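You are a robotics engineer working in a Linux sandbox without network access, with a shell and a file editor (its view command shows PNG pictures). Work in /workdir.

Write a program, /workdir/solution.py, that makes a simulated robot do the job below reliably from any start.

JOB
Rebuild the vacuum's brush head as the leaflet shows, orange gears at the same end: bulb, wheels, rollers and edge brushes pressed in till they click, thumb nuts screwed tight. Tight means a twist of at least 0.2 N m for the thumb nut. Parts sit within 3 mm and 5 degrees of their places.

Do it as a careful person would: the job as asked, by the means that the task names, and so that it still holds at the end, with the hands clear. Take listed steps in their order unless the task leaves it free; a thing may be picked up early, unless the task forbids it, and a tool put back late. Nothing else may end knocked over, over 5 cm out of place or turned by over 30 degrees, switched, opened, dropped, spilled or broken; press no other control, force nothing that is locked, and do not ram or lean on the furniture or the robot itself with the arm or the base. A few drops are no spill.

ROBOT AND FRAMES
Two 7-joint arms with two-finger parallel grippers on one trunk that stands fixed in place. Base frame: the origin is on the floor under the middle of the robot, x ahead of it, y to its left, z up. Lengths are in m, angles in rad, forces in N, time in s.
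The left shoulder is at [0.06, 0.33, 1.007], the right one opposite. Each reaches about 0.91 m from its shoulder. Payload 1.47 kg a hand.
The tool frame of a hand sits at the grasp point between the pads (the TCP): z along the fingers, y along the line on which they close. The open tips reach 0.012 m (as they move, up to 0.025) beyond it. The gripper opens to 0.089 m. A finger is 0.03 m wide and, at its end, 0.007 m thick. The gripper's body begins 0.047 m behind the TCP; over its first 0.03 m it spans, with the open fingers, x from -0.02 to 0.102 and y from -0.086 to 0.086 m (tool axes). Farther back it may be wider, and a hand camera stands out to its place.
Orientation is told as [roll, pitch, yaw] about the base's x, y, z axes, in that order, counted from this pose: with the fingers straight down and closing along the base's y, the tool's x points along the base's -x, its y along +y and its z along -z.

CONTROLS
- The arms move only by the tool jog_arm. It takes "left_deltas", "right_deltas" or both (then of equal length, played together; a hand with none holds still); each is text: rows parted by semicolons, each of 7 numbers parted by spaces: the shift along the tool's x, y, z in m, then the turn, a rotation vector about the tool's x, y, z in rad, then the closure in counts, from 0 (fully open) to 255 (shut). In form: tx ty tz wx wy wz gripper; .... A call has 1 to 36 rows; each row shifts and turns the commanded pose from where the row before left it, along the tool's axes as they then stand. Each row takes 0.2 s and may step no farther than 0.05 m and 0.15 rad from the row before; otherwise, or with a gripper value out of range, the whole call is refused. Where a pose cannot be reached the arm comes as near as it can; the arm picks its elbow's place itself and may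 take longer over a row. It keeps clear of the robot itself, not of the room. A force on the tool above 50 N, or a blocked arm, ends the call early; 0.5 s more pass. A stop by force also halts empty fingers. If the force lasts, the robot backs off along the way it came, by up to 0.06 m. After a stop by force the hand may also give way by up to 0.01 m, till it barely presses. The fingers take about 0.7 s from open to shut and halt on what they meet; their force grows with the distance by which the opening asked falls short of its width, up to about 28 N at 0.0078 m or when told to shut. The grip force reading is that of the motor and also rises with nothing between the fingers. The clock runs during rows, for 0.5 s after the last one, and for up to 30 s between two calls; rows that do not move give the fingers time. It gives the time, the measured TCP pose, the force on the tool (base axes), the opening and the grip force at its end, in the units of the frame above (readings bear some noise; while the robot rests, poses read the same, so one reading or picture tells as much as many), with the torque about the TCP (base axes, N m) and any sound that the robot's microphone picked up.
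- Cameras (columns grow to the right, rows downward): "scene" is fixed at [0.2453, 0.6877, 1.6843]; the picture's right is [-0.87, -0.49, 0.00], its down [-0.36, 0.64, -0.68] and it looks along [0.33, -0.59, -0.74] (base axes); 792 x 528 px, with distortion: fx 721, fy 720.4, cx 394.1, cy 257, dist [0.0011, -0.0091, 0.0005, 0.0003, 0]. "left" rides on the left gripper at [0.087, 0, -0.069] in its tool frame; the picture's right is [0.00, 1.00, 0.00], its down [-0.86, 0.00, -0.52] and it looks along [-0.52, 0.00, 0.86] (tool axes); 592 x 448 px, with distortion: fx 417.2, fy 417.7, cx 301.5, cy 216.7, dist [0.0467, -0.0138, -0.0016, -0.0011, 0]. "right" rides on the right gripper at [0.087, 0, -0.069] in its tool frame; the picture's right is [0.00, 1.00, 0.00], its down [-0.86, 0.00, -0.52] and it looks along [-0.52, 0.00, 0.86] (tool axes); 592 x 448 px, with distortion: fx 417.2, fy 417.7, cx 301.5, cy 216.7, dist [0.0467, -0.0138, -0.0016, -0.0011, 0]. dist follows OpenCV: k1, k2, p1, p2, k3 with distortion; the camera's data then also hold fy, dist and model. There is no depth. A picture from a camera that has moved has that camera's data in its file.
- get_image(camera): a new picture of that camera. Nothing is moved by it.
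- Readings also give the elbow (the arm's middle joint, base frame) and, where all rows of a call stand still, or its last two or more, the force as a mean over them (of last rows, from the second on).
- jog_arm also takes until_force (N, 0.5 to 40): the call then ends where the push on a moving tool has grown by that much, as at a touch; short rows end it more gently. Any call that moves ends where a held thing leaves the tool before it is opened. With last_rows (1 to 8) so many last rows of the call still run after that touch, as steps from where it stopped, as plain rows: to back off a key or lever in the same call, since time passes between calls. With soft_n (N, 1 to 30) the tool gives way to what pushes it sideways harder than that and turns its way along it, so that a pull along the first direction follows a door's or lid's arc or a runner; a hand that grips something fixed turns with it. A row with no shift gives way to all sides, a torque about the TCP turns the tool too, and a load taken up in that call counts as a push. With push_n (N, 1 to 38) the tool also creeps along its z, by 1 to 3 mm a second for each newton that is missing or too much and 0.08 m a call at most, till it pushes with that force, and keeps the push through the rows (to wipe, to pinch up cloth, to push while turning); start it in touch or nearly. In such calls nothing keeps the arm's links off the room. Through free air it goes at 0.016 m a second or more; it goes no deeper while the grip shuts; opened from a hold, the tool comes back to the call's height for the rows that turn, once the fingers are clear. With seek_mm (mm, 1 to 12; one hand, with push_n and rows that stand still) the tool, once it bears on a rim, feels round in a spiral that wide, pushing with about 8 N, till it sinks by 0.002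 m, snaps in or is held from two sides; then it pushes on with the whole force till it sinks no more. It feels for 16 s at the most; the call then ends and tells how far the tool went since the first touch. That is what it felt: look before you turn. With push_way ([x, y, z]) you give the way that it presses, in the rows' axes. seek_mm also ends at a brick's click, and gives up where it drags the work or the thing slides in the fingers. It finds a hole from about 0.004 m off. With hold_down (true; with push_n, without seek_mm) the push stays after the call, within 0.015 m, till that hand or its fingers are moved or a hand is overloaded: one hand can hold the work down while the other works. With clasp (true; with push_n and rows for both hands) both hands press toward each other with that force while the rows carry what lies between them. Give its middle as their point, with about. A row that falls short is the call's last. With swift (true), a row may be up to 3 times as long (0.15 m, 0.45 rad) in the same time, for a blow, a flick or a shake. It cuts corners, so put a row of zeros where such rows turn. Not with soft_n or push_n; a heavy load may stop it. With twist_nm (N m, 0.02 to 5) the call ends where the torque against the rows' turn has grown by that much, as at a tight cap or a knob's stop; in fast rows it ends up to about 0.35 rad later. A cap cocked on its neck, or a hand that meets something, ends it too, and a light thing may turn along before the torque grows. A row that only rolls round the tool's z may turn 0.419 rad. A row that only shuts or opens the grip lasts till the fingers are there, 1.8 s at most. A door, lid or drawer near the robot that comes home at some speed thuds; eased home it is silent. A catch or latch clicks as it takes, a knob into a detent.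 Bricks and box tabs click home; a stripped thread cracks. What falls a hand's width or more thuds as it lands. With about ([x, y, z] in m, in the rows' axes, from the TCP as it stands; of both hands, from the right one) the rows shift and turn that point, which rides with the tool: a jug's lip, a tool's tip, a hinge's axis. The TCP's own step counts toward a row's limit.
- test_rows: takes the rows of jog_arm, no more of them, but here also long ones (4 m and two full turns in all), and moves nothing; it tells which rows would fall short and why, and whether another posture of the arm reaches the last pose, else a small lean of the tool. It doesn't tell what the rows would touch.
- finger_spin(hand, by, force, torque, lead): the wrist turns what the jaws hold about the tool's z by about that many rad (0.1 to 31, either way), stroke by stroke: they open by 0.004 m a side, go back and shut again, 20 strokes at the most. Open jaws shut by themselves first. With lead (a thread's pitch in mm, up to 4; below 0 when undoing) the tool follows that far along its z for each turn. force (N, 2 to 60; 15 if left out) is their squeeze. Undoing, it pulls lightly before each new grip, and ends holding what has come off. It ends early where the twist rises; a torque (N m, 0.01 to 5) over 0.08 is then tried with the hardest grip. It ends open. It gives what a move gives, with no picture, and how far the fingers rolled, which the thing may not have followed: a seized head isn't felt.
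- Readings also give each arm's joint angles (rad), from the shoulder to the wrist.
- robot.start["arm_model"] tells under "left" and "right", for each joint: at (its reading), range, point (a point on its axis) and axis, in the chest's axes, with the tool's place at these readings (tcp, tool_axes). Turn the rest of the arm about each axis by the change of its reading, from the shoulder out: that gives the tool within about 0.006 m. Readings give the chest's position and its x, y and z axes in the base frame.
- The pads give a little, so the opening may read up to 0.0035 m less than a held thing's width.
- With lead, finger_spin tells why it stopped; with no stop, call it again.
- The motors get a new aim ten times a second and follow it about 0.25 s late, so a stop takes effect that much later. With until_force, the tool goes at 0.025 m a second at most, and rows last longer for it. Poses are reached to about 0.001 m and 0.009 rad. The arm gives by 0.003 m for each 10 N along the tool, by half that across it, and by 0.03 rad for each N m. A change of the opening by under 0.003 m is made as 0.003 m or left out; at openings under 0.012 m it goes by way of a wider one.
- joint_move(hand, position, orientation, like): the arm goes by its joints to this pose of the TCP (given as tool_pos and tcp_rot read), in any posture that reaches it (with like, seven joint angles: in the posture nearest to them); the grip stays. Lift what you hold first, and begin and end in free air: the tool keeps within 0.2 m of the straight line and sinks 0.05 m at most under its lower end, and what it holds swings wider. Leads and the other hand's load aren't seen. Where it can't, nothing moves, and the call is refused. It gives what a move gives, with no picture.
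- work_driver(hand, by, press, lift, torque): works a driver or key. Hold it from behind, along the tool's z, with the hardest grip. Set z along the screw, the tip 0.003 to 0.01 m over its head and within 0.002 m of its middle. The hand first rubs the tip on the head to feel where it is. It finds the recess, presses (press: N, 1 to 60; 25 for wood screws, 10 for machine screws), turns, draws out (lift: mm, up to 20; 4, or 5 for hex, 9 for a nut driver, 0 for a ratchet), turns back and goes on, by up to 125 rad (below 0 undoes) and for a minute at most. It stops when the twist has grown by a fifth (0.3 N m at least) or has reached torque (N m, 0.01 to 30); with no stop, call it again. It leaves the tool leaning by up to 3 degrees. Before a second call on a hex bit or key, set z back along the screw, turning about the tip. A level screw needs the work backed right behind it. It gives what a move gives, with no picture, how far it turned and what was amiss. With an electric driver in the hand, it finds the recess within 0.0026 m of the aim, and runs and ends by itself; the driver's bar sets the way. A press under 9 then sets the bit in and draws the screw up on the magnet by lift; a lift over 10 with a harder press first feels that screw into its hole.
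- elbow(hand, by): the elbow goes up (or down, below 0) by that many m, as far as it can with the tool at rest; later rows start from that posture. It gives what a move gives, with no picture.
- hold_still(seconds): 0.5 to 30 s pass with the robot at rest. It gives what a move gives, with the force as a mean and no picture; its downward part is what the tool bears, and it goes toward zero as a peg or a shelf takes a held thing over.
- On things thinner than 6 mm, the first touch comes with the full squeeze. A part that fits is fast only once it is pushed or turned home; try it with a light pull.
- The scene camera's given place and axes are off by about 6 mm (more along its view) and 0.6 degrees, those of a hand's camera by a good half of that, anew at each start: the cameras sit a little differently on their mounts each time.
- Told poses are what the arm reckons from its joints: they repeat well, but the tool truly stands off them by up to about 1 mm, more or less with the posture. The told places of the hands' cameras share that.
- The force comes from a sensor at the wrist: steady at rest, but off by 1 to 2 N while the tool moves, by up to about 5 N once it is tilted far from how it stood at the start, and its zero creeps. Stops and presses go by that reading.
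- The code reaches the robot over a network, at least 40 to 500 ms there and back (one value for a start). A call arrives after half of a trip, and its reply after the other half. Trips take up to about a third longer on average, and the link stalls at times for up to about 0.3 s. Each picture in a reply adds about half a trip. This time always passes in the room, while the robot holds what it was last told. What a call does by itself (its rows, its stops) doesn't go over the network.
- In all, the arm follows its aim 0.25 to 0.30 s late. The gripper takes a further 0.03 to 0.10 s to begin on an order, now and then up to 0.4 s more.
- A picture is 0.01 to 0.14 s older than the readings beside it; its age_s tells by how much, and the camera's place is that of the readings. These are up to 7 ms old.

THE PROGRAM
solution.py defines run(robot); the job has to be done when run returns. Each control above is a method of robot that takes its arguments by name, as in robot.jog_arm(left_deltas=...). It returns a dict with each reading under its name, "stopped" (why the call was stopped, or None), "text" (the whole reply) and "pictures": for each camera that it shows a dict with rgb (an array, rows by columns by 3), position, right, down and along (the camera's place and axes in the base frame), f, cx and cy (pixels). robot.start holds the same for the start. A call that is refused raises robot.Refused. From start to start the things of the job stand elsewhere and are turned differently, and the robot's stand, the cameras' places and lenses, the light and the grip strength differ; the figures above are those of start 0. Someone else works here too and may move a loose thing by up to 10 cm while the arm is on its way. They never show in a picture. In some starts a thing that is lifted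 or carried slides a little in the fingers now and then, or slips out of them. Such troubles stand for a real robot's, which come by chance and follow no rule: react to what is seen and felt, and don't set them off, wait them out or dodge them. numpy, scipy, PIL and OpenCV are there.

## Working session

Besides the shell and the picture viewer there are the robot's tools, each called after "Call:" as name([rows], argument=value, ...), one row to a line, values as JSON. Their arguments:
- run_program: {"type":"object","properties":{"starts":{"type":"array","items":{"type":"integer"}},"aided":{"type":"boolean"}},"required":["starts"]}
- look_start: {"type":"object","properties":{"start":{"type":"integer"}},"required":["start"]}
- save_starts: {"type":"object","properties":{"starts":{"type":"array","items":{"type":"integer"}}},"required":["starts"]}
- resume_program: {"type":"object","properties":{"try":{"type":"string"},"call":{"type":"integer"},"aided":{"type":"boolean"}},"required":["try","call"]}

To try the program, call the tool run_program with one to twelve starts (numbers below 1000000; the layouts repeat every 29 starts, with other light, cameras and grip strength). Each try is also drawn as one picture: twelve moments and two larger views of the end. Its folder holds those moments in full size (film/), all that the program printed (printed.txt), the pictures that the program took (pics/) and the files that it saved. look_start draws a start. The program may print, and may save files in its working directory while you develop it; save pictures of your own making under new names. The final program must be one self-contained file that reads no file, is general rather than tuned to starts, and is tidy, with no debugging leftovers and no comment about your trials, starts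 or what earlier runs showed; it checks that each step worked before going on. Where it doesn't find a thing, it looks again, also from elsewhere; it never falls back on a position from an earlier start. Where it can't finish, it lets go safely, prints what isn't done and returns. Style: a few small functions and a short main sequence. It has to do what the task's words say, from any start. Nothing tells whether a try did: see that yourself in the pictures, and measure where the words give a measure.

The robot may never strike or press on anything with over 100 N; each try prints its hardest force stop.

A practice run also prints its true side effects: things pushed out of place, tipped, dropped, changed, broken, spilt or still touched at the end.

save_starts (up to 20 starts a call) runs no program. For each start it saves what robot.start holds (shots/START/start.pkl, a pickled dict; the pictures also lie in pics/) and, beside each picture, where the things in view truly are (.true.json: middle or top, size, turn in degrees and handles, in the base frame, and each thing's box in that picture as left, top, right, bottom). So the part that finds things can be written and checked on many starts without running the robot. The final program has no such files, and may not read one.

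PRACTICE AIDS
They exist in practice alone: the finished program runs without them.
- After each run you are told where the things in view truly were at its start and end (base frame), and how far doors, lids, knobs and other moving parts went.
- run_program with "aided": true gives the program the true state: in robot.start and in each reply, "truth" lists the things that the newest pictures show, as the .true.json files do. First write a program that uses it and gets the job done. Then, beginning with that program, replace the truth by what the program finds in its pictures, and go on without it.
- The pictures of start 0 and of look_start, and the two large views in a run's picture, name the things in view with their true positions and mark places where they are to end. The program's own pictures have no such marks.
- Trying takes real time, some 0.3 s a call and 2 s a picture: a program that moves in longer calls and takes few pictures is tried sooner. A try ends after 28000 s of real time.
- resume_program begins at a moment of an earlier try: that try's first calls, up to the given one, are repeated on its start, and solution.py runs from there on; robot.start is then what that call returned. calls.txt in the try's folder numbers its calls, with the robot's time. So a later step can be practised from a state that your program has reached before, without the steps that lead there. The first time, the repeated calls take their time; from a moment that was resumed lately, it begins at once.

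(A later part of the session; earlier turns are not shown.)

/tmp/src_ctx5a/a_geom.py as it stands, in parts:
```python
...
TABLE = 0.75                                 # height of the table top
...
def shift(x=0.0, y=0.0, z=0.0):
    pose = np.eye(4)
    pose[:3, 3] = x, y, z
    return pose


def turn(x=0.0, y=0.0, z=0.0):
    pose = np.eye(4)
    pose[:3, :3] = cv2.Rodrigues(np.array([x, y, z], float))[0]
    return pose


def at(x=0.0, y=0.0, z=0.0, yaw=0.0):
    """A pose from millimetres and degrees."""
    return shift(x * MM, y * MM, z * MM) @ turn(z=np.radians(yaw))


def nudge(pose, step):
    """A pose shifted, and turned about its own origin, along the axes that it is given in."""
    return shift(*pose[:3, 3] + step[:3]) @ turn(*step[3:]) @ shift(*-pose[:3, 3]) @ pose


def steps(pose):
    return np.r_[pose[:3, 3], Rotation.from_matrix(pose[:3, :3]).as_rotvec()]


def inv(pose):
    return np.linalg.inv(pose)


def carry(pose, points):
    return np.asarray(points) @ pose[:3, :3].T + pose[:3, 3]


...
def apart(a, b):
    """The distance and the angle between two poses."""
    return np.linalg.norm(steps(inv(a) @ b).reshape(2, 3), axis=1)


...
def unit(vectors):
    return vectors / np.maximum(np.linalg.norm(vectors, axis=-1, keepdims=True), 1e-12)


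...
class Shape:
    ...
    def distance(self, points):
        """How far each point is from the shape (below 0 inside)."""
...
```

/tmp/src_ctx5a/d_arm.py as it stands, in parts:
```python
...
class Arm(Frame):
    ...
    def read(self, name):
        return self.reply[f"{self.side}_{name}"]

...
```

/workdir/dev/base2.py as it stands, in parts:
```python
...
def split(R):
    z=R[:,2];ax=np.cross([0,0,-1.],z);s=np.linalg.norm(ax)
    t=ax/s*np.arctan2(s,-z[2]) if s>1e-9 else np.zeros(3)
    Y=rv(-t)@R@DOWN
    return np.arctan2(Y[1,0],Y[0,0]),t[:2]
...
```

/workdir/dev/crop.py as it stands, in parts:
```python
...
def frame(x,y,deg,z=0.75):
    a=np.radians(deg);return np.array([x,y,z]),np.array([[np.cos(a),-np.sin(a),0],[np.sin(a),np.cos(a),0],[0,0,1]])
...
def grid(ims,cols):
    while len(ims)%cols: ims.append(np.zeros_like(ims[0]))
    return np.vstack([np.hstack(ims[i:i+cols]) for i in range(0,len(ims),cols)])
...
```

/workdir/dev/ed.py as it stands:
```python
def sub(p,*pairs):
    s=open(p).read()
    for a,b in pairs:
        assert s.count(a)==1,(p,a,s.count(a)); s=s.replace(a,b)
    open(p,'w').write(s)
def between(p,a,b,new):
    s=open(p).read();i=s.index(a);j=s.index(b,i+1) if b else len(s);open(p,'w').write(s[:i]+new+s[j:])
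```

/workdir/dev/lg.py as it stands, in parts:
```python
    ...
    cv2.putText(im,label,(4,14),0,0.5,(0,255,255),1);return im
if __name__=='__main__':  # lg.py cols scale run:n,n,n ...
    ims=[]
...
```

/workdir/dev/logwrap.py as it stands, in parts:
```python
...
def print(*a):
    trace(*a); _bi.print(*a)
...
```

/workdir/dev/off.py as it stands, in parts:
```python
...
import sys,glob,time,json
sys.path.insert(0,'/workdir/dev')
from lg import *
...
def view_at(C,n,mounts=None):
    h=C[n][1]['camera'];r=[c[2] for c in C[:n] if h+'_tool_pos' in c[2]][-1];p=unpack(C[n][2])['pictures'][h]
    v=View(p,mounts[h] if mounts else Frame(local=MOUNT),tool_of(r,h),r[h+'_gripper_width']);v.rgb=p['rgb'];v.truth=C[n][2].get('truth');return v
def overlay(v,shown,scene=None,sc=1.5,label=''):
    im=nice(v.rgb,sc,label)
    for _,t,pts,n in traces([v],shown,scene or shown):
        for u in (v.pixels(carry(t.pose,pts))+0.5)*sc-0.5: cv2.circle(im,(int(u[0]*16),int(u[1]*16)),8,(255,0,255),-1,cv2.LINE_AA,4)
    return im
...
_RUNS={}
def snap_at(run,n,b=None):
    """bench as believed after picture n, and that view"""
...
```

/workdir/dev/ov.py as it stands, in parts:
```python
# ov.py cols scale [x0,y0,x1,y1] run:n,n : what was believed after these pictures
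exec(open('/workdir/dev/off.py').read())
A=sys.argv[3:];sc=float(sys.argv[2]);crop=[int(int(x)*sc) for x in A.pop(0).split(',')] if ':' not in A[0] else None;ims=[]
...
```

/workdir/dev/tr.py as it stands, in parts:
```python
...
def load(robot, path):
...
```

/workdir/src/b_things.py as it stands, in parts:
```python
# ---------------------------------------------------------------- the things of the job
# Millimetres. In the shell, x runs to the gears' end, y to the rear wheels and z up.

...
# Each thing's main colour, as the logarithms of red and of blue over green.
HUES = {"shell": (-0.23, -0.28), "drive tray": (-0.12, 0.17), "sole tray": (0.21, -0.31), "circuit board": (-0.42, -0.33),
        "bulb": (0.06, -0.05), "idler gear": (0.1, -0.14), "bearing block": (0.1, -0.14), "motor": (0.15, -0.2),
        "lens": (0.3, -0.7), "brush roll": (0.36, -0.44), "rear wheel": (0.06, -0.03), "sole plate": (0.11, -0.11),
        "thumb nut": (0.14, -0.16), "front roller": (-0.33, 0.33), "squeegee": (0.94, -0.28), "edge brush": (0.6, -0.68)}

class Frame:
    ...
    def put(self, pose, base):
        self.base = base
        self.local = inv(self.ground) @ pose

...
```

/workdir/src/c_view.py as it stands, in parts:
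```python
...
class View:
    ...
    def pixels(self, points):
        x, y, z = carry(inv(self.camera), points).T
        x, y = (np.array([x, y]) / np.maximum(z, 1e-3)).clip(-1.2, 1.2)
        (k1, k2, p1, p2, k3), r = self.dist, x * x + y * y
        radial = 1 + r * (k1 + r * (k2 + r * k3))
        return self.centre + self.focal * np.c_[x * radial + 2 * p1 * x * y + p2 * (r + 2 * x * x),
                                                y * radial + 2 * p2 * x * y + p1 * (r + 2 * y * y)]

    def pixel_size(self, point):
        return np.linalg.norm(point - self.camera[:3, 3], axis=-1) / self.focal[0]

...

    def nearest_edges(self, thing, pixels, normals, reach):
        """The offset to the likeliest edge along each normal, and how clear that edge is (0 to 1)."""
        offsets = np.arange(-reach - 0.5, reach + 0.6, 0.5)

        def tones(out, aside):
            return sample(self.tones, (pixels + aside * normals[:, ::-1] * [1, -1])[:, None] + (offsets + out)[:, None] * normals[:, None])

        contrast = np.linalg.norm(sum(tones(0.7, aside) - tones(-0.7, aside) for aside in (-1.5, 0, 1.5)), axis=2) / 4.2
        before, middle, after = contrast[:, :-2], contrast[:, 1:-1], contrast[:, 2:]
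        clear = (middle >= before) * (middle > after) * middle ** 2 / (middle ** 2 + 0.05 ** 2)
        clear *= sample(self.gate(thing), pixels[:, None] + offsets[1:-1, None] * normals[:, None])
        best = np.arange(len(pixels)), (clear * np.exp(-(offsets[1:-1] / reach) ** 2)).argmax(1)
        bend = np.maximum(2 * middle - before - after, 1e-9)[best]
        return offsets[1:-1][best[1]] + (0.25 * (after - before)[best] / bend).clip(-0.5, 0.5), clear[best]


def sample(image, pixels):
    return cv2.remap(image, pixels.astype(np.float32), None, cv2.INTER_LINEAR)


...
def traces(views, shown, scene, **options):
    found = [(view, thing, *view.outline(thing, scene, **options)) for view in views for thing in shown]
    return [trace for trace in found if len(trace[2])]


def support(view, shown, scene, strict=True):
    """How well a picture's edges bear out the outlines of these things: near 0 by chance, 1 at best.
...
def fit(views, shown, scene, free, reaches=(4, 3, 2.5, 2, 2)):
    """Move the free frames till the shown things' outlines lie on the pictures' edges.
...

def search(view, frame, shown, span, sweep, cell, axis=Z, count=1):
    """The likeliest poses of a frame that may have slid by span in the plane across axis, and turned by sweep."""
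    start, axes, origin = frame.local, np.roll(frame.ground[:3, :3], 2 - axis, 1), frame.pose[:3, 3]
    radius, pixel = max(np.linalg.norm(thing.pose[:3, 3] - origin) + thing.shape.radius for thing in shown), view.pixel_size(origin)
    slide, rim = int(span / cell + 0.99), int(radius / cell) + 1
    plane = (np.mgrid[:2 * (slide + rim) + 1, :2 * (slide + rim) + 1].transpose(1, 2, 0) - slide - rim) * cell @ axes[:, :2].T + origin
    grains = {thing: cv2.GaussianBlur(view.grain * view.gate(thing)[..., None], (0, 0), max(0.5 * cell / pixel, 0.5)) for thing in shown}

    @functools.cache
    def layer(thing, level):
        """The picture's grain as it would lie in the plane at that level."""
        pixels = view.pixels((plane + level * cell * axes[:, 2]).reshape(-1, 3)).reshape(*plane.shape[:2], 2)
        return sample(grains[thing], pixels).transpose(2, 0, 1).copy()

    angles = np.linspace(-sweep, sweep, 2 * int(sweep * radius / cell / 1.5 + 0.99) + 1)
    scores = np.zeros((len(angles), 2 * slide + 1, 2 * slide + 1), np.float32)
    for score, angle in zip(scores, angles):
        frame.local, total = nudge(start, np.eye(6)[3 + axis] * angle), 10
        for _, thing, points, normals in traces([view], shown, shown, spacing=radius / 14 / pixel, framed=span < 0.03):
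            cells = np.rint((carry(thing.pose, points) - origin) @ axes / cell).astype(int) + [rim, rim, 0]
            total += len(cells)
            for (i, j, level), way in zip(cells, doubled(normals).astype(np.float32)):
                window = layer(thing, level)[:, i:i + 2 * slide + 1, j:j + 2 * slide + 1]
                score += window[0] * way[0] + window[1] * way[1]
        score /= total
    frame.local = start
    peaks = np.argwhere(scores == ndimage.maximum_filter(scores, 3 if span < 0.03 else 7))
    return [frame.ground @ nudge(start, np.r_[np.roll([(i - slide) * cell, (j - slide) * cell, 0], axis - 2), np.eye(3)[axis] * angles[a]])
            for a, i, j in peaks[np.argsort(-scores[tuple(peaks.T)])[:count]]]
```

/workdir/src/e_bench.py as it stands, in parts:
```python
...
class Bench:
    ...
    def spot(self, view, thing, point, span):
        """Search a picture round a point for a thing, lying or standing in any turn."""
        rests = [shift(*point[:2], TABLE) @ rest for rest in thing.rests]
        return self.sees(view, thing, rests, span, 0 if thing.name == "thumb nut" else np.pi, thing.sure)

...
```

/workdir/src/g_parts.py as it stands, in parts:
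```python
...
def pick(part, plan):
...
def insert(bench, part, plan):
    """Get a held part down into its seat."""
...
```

View /workdir/view/a.png

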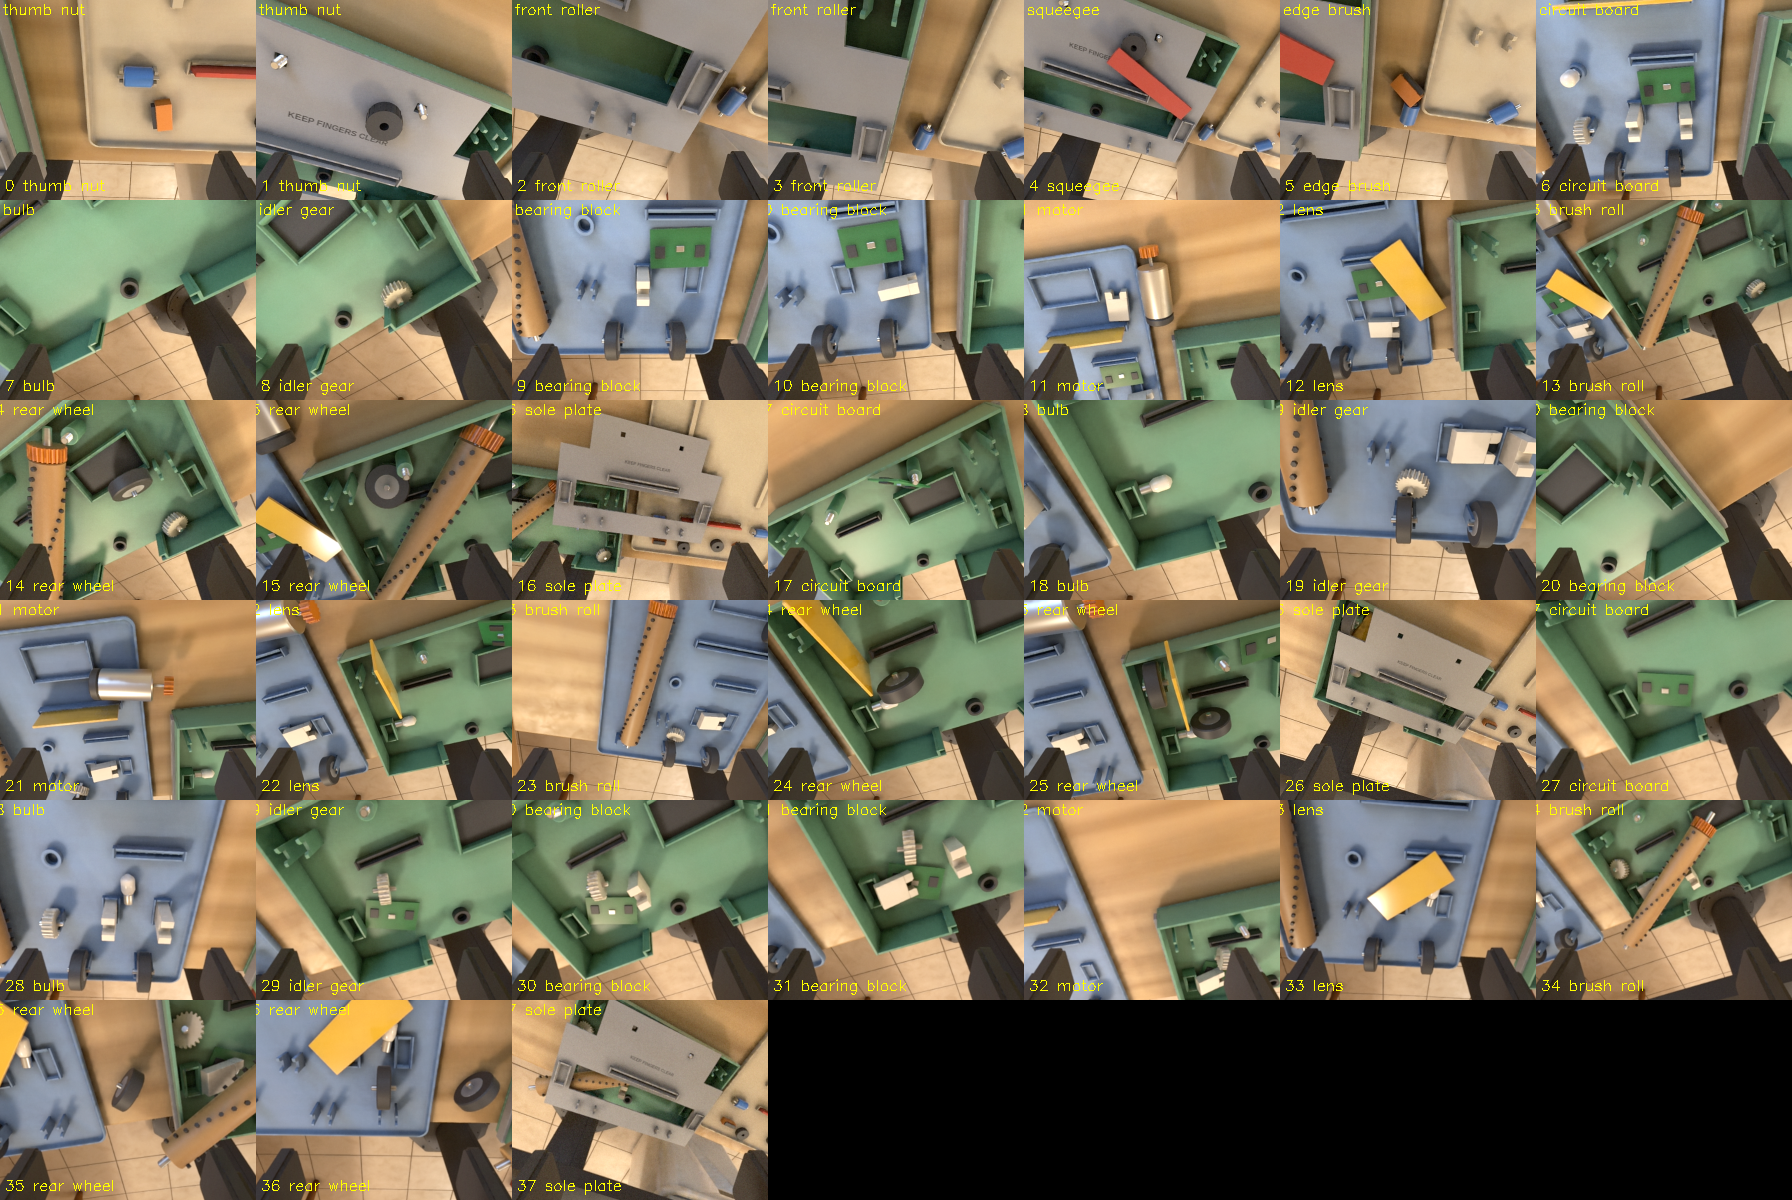

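```bash
cd /workdir && cp -r src /tmp/src_ctx6a && cat > /tmp/e1.py <<'EOF'
import sys;sys.path.insert(0,'/workdir/dev')
from ed import *
c='/workdir/src/c_view.py'
between(c,'def search',None,'''def search(views, frame, shown, poses, reach, cell, count, allowed=None):
    """The likeliest poses of a frame: each of these is slid through a grid of cells, by up to reach along the base's axes."""
    origin, start, outlines = poses[0][:3, 3], frame.local, []
    radius = max(np.linalg.norm((thing.pose - frame.pose)[:3, 3]) + thing.shape.radius for thing in shown)
    for pose in poses:
        frame.put(pose, frame.base)
        found = traces(views, shown, shown, spacing=radius / 11 / views[0].pixel_size(origin), framed=max(reach) < 0.03)
        outlines.append(np.vstack([np.zeros((0, 5))] + [
            np.c_[np.full(len(points), views.index(view)), np.rint(np.arctan2(*normals.T[::-1]) * 8 / np.pi) % 8,
                  np.rint((carry(thing.pose, points) - origin) / cell)[:, ::-1]] for view, thing, points, normals in found]).astype(int))
    frame.local, slide = start, np.ceil(np.array(reach[::-1]) / cell).astype(int)
    low, high = (pick(np.vstack(outlines)[:, 2:], axis=0, initial=0) for pick in (np.min, np.max))

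    def cells(first, last):
        return origin + cell * (np.indices(last - first + 1).transpose(1, 2, 3, 0) + first)[..., ::-1]

    fields = [view.edge_field(shown, cells(low - slide, high + slide), cell) for view in views]
    places, (deep, wide, long), peaks = cells(-slide, slide), 2 * slide + 1, []
    blank = np.zeros(places.shape[:3], np.int16) if allowed is None else np.int16(-5000) * ~allowed(places.reshape(-1, 3)).reshape(places.shape[:3])
    for pose, outline in zip(poses, outlines):
        score = blank.copy()
        for view, way, k, j, i in (outline - [0, 0, *low]).tolist():
            score += fields[view][way, k:k + deep, j:j + wide, i:i + long]
        for _ in range(3):
            peak = np.unravel_index(score.argmax(), score.shape)
            peaks.append((score[peak] / (len(outline) + 10), shift(*places[peak] - origin) @ pose))
            score[tuple(slice(max(index - 2, 0), index + 3) for index in peak)] = -5000
    likeliest = []
    for _, pose in sorted(peaks, key=lambda peak: -peak[0]):
        if len(likeliest) < count and all(apart(pose, other) @ [1, 0.5 * radius] > 1.5 * cell for other in likeliest):
            likeliest.append(pose)
    return likeliest


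def swept(pose, sweep, step, axis=(0, 0, 1)):
    """A pose turned by up to sweep either way, in steps."""
    return [nudge(pose, np.r_[0, 0, 0, angle * np.array(axis)]) for angle in np.linspace(-sweep, sweep, 2 * int(sweep / step + 0.99) + 1)]
''')
sub(c,('''    def nearest_edges(self''','''    def edge_field(self, things, grid, cell):
        """For eight directions, how much the picture shows an edge of these things' colours at each point of a grid."""
        gate = np.max([self.gate(thing) for thing in things], axis=0)[..., None]
        grain = cv2.GaussianBlur(self.grain * gate, (0, 0), max(0.5 * cell / self.pixel_size(grid.mean((0, 1, 2))), 0.5))
        grain = np.array([sample(grain, self.pixels(layer.reshape(-1, 3)).reshape(*layer.shape[:2], 2)) for layer in grid])
        return np.array([np.rint(grain @ np.float32([40 * np.cos(way), 40 * np.sin(way)])) for way in np.arange(8) * np.pi / 4], np.int16)

    def nearest_edges(self'''))
EOF
python3 /tmp/e1.py; cat > /tmp/h1.py <<'EOF'
exec(open('/workdir/dev/off.py').read())
D=pickle.load(open('/workdir/dev/drops.pkl','rb'))
ROLLS={'lens':(0,180),'squeegee':(0,180),'thumb nut':(0,180),'circuit board':(0,180)}
for n in 'idler gear','motor','brush roll','rear wheel','front roller': ROLLS[n]=range(0,360,10)
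def attitudes(part,step):
    same=np.array([(at(yaw=y)@turn(x=np.radians(r)))[:3,:3] for y in part.turns for r in ROLLS.get(part.name,(0,))]);kept=[]
    for roll,pitch in itertools.product(np.arange(0,2*np.pi,step),np.linspace(-np.pi/2,np.pi/2,2*int(np.pi/2/step+1)+1)):
        pose=turn(y=pitch)@turn(x=roll)
        if np.ptp(part.shape.skin@pose[2,:3])<0.09 and all((same@pose[2,:3]@o[2,:3]).max()<np.cos(0.7*step) for o in kept): kept.append(pose)
    return kept
def hunt(b,views,part,point,span=0.13):
    t0=time.time();r=part.shape.radius;cell=max(r/9,0.003);step=2*cell/r
    others=[o for o in b.others(part) if o in b.parts]
    def allowed(P):
        ok=P[:,2]>TABLE
        for o in others:
            Q=carry(inv(o.pose),P);near=((Q>o.shape.skin.min(0)-.005)&(Q<o.shape.skin.max(0)+.005)).all(1)
            if near.any(): ok[near]&=o.shape.distance(Q[near])>0.004
        return ok
    A=attitudes(part,step);poses=[p for a in A for p in swept(shift(*point)@a,np.pi,step)[1:]]
    part.put(shift(*point),b.table)
    C=search(views,part,[part],poses,(span,span,0.036),cell,14,allowed);t1=time.time();R=[]
    scene=b.others(part)+[part]
    for c in C:
        near=[nudge(c,np.r_[0,0,0,w]) for w in np.array(list(itertools.product((0,-1,1),repeat=3)))*step*0.4]
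        part.put(search(views,part,[part],near,(1.3*cell,)*3,cell/2,1)[0],b.table)
        for _ in range(2): fit(views,[part],scene,{part:(3,3,3,6,6,6)})
        S=[support(v,[part],scene) for v in views];R.append((np.mean(np.sort(S)[1:])*allowed(part.pose[None,:3,3])[0],part.pose,S))
    k=int(np.argmax([r[0] for r in R]));part.put(R[k][1],b.table)
    return R,k,(len(A),len(poses),round(t1-t0),round(time.time()-t1))
if __name__=='__main__':
  out={}
  for run in sys.argv[1:]:
    placed={}
    for i,d in enumerate(D):
        if not d['run'].endswith(run): continue
        b,v=snap_at(d['run'],d['pics'][-1]);C=_RUNS[d['run']][0];M={a.side:a.mount for a in b.arms}
        V=[view_at(C,n,M) for n in d['pics'][1:]];part=b.parts[d['k']]
        for k,p in placed.items(): b.parts[k].put(p,b.table);b.known.append(b.parts[k])
        point=carry(V[0].camera,unit(np.array([0,-.1,1]))*(0.19+part.shape.radius));point[2]=TABLE+0.04
        R,k,info=hunt(b,V,part,point,0.09)
        T=[t for v in V for t in v.truth if part.name.split()[-1] in t['name'] and 'tray' not in t['name']]
        e=min([np.linalg.norm(t['centre']-part.pose[:3,3]) for t in T],default=9)*1e3
        far=max([r[0] for r in R if apart(r[1],part.pose)[0]>0.012],default=0)
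        print(i,part.name,'%.2f'%R[k][0],np.array(R[k][2]),'rank',k,'err %.0f'%e,'next far %.2f'%far,info,flush=True)
        if R[k][0]>0.35: placed[d['k']]=part.pose
        u=V[0].pixels([part.pose[:3,3]])[0];sc=min(0.055/(part.shape.radius+0.012),2)*1.05
        im=cv2.getRectSubPix(overlay(V[0],[part],b.others(part)+[part],sc),(240,220),tuple(map(float,u*sc)));cv2.putText(im,'%d %.2f'%(i,R[k][0]),(2,14),0,0.5,(0,255,255),1)
        out[i]=(R[k][0],part.pose,im)
    pickle.dump(out,open('/tmp/h1_%s.pkl'%sys.argv[1],'wb'))
EOF
export OMP_NUM_THREADS=1; (timeout 570 python3 /tmp/h1.py 121 124 > /tmp/o1 2>&1 & timeout 570 python3 /tmp/h1.py 137 127 > /tmp/o2 2>&1; wait); cat /tmp/o1 /tmp/o2
```

```text
0 thumb nut 0.18 [0.12 0.23 0.02] rank 5 err 976 next far 0.05 (5, 80, 1, 4)
1 thumb nut 0.76 [0.65 0.79 0.73] rank 6 err 862 next far 0.13 (5, 80, 1, 4)
2 front roller 0.55 [0.56 0.46 0.55] rank 11 err 102 next far 0.16 (6, 108, 1, 2)
3 front roller 0.20 [ 0.12  0.29 -0.01] rank 2 err 98 next far 0.00 (6, 108, 1, 2)
4 squeegee 0.80 [0.79 0.82 0.78] rank 7 err 1 next far 0.30 (51, 1530, 4, 3)
5 edge brush 0.66 [0.6  0.61 0.7 ] rank 1 err 1 next far 0.00 (64, 1280, 13, 4)
6 circuit board 0.60 [0.62 0.59 0.5 ] rank 0 err 1 next far 0.20 (162, 4860, 40, 5)
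7 bulb 0.62 [0.62 0.08 0.62] rank 5 err 754 next far 0.00 (11, 198, 2, 3)
8 idler gear 0.38 [0.39 0.15 0.37] rank 1 err 1 next far 0.30 (6, 108, 1, 4)
9 bearing block 0.20 [ 0.23 -0.04  0.16] rank 1 err 83 next far 0.20 (120, 3120, 37, 4)
10 bearing block 0.72 [0.66 0.77 0.33] rank 4 err 1 next far 0.15 (120, 3120, 39, 3)
11 motor 0.50 [0.46 0.48 0.52] rank 0 err 11 next far 0.27 (9, 270, 2, 6)
12 lens 0.90 [0.89 0.85 0.92] rank 2 err 1 next far 0.13 (55, 1650, 5, 3)
13 brush roll 0.38 [0.42 0.33 0.19] rank 3 err 2 next far 0.22 (3, 90, 0, 7)
14 rear wheel 0.63 [0.58 0.63 0.63] rank 7 err 0 next far 0.19 (8, 208, 5, 6)
15 rear wheel 0.76 [0.78 0.6  0.74] rank 5 err 1 next far 0.00 (8, 208, 5, 6)
16 sole plate 0.59 [0.5  0.68 0.42] rank 4 err 10 next far 0.22 (16, 480, 6, 21)
27 circuit board 0.25 [0.18 0.32 0.12] rank 1 err 67 next far 0.22 (162, 4860, 40, 4)
28 bulb 0.58 [0.61 0.55 0.48] rank 0 err 1 next far 0.00 (11, 198, 2, 3)
29 idler gear 0.52 [0.54 0.5  0.41] rank 4 err 1 next far 0.14 (6, 108, 2, 3)
30 bearing block 0.20 [0.2  0.19 0.07] rank 5 err 61 next far 0.16 (120, 3120, 37, 4)
31 bearing block 0.80 [0.6  0.83 0.78] rank 0 err 2 next far 0.16 (120, 3120, 37, 3)
32 motor 0.13 [0.05 0.04 0.21] rank 8 err 299 next far 0.10 (9, 270, 2, 5)
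33 lens 0.58 [0.23 0.35 0.82] rank 11 err 14 next far 0.00 (55, 1650, 6, 4)
34 brush roll 0.45 [0.36 0.31 0.54] rank 8 err 5 next far 0.14 (3, 90, 1, 7)
35 rear wheel 0.72 [0.68 0.43 0.75] rank 0 err 0 next far 0.08 (8, 208, 4, 5)
36 rear wheel 0.68 [0.59 0.73 0.64] rank 0 err 0 next far 0.31 (8, 208, 4, 5)
37 sole plate 0.51 [0.5  0.51 0.45] rank 2 err 11 next far 0.13 (16, 480, 6, 21)
17 circuit board 0.19 [ 0.07  0.3  -0.04] rank 10 err 70 next far 0.00 (162, 4860, 43, 4)
18 bulb 0.61 [0.55 0.3  0.67] rank 6 err 9 next far 0.51 (11, 198, 2, 3)
19 idler gear 0.21 [0.08 0.11 0.32] rank 12 err 59 next far 0.01 (6, 108, 1, 3)
20 bearing block 0.22 [0.2  0.01 0.23] rank 3 err 171 next far 0.16 (120, 3120, 35, 3)
21 motor 0.44 [0.39 0.47 0.41] rank 13 err 11 next far 0.29 (9, 270, 2, 5)
22 lens 0.60 [0.47 0.61 0.6 ] rank 12 err 4 next far 0.19 (55, 1650, 5, 4)
23 brush roll 0.51 [0.65 0.29 0.38] rank 5 err 12 next far 0.43 (3, 90, 0, 6)
24 rear wheel 0.58 [0.52 0.62 0.53] rank 3 err 1 next far 0.13 (8, 208, 4, 5)
25 rear wheel 0.08 [0.06 0.07 0.09] rank 0 err 43 next far 0.08 (8, 208, 4, 5)
26 sole plate 0.40 [0.43 0.24 0.37] rank 0 err 11 next far 0.22 (16, 480, 6, 21)
```

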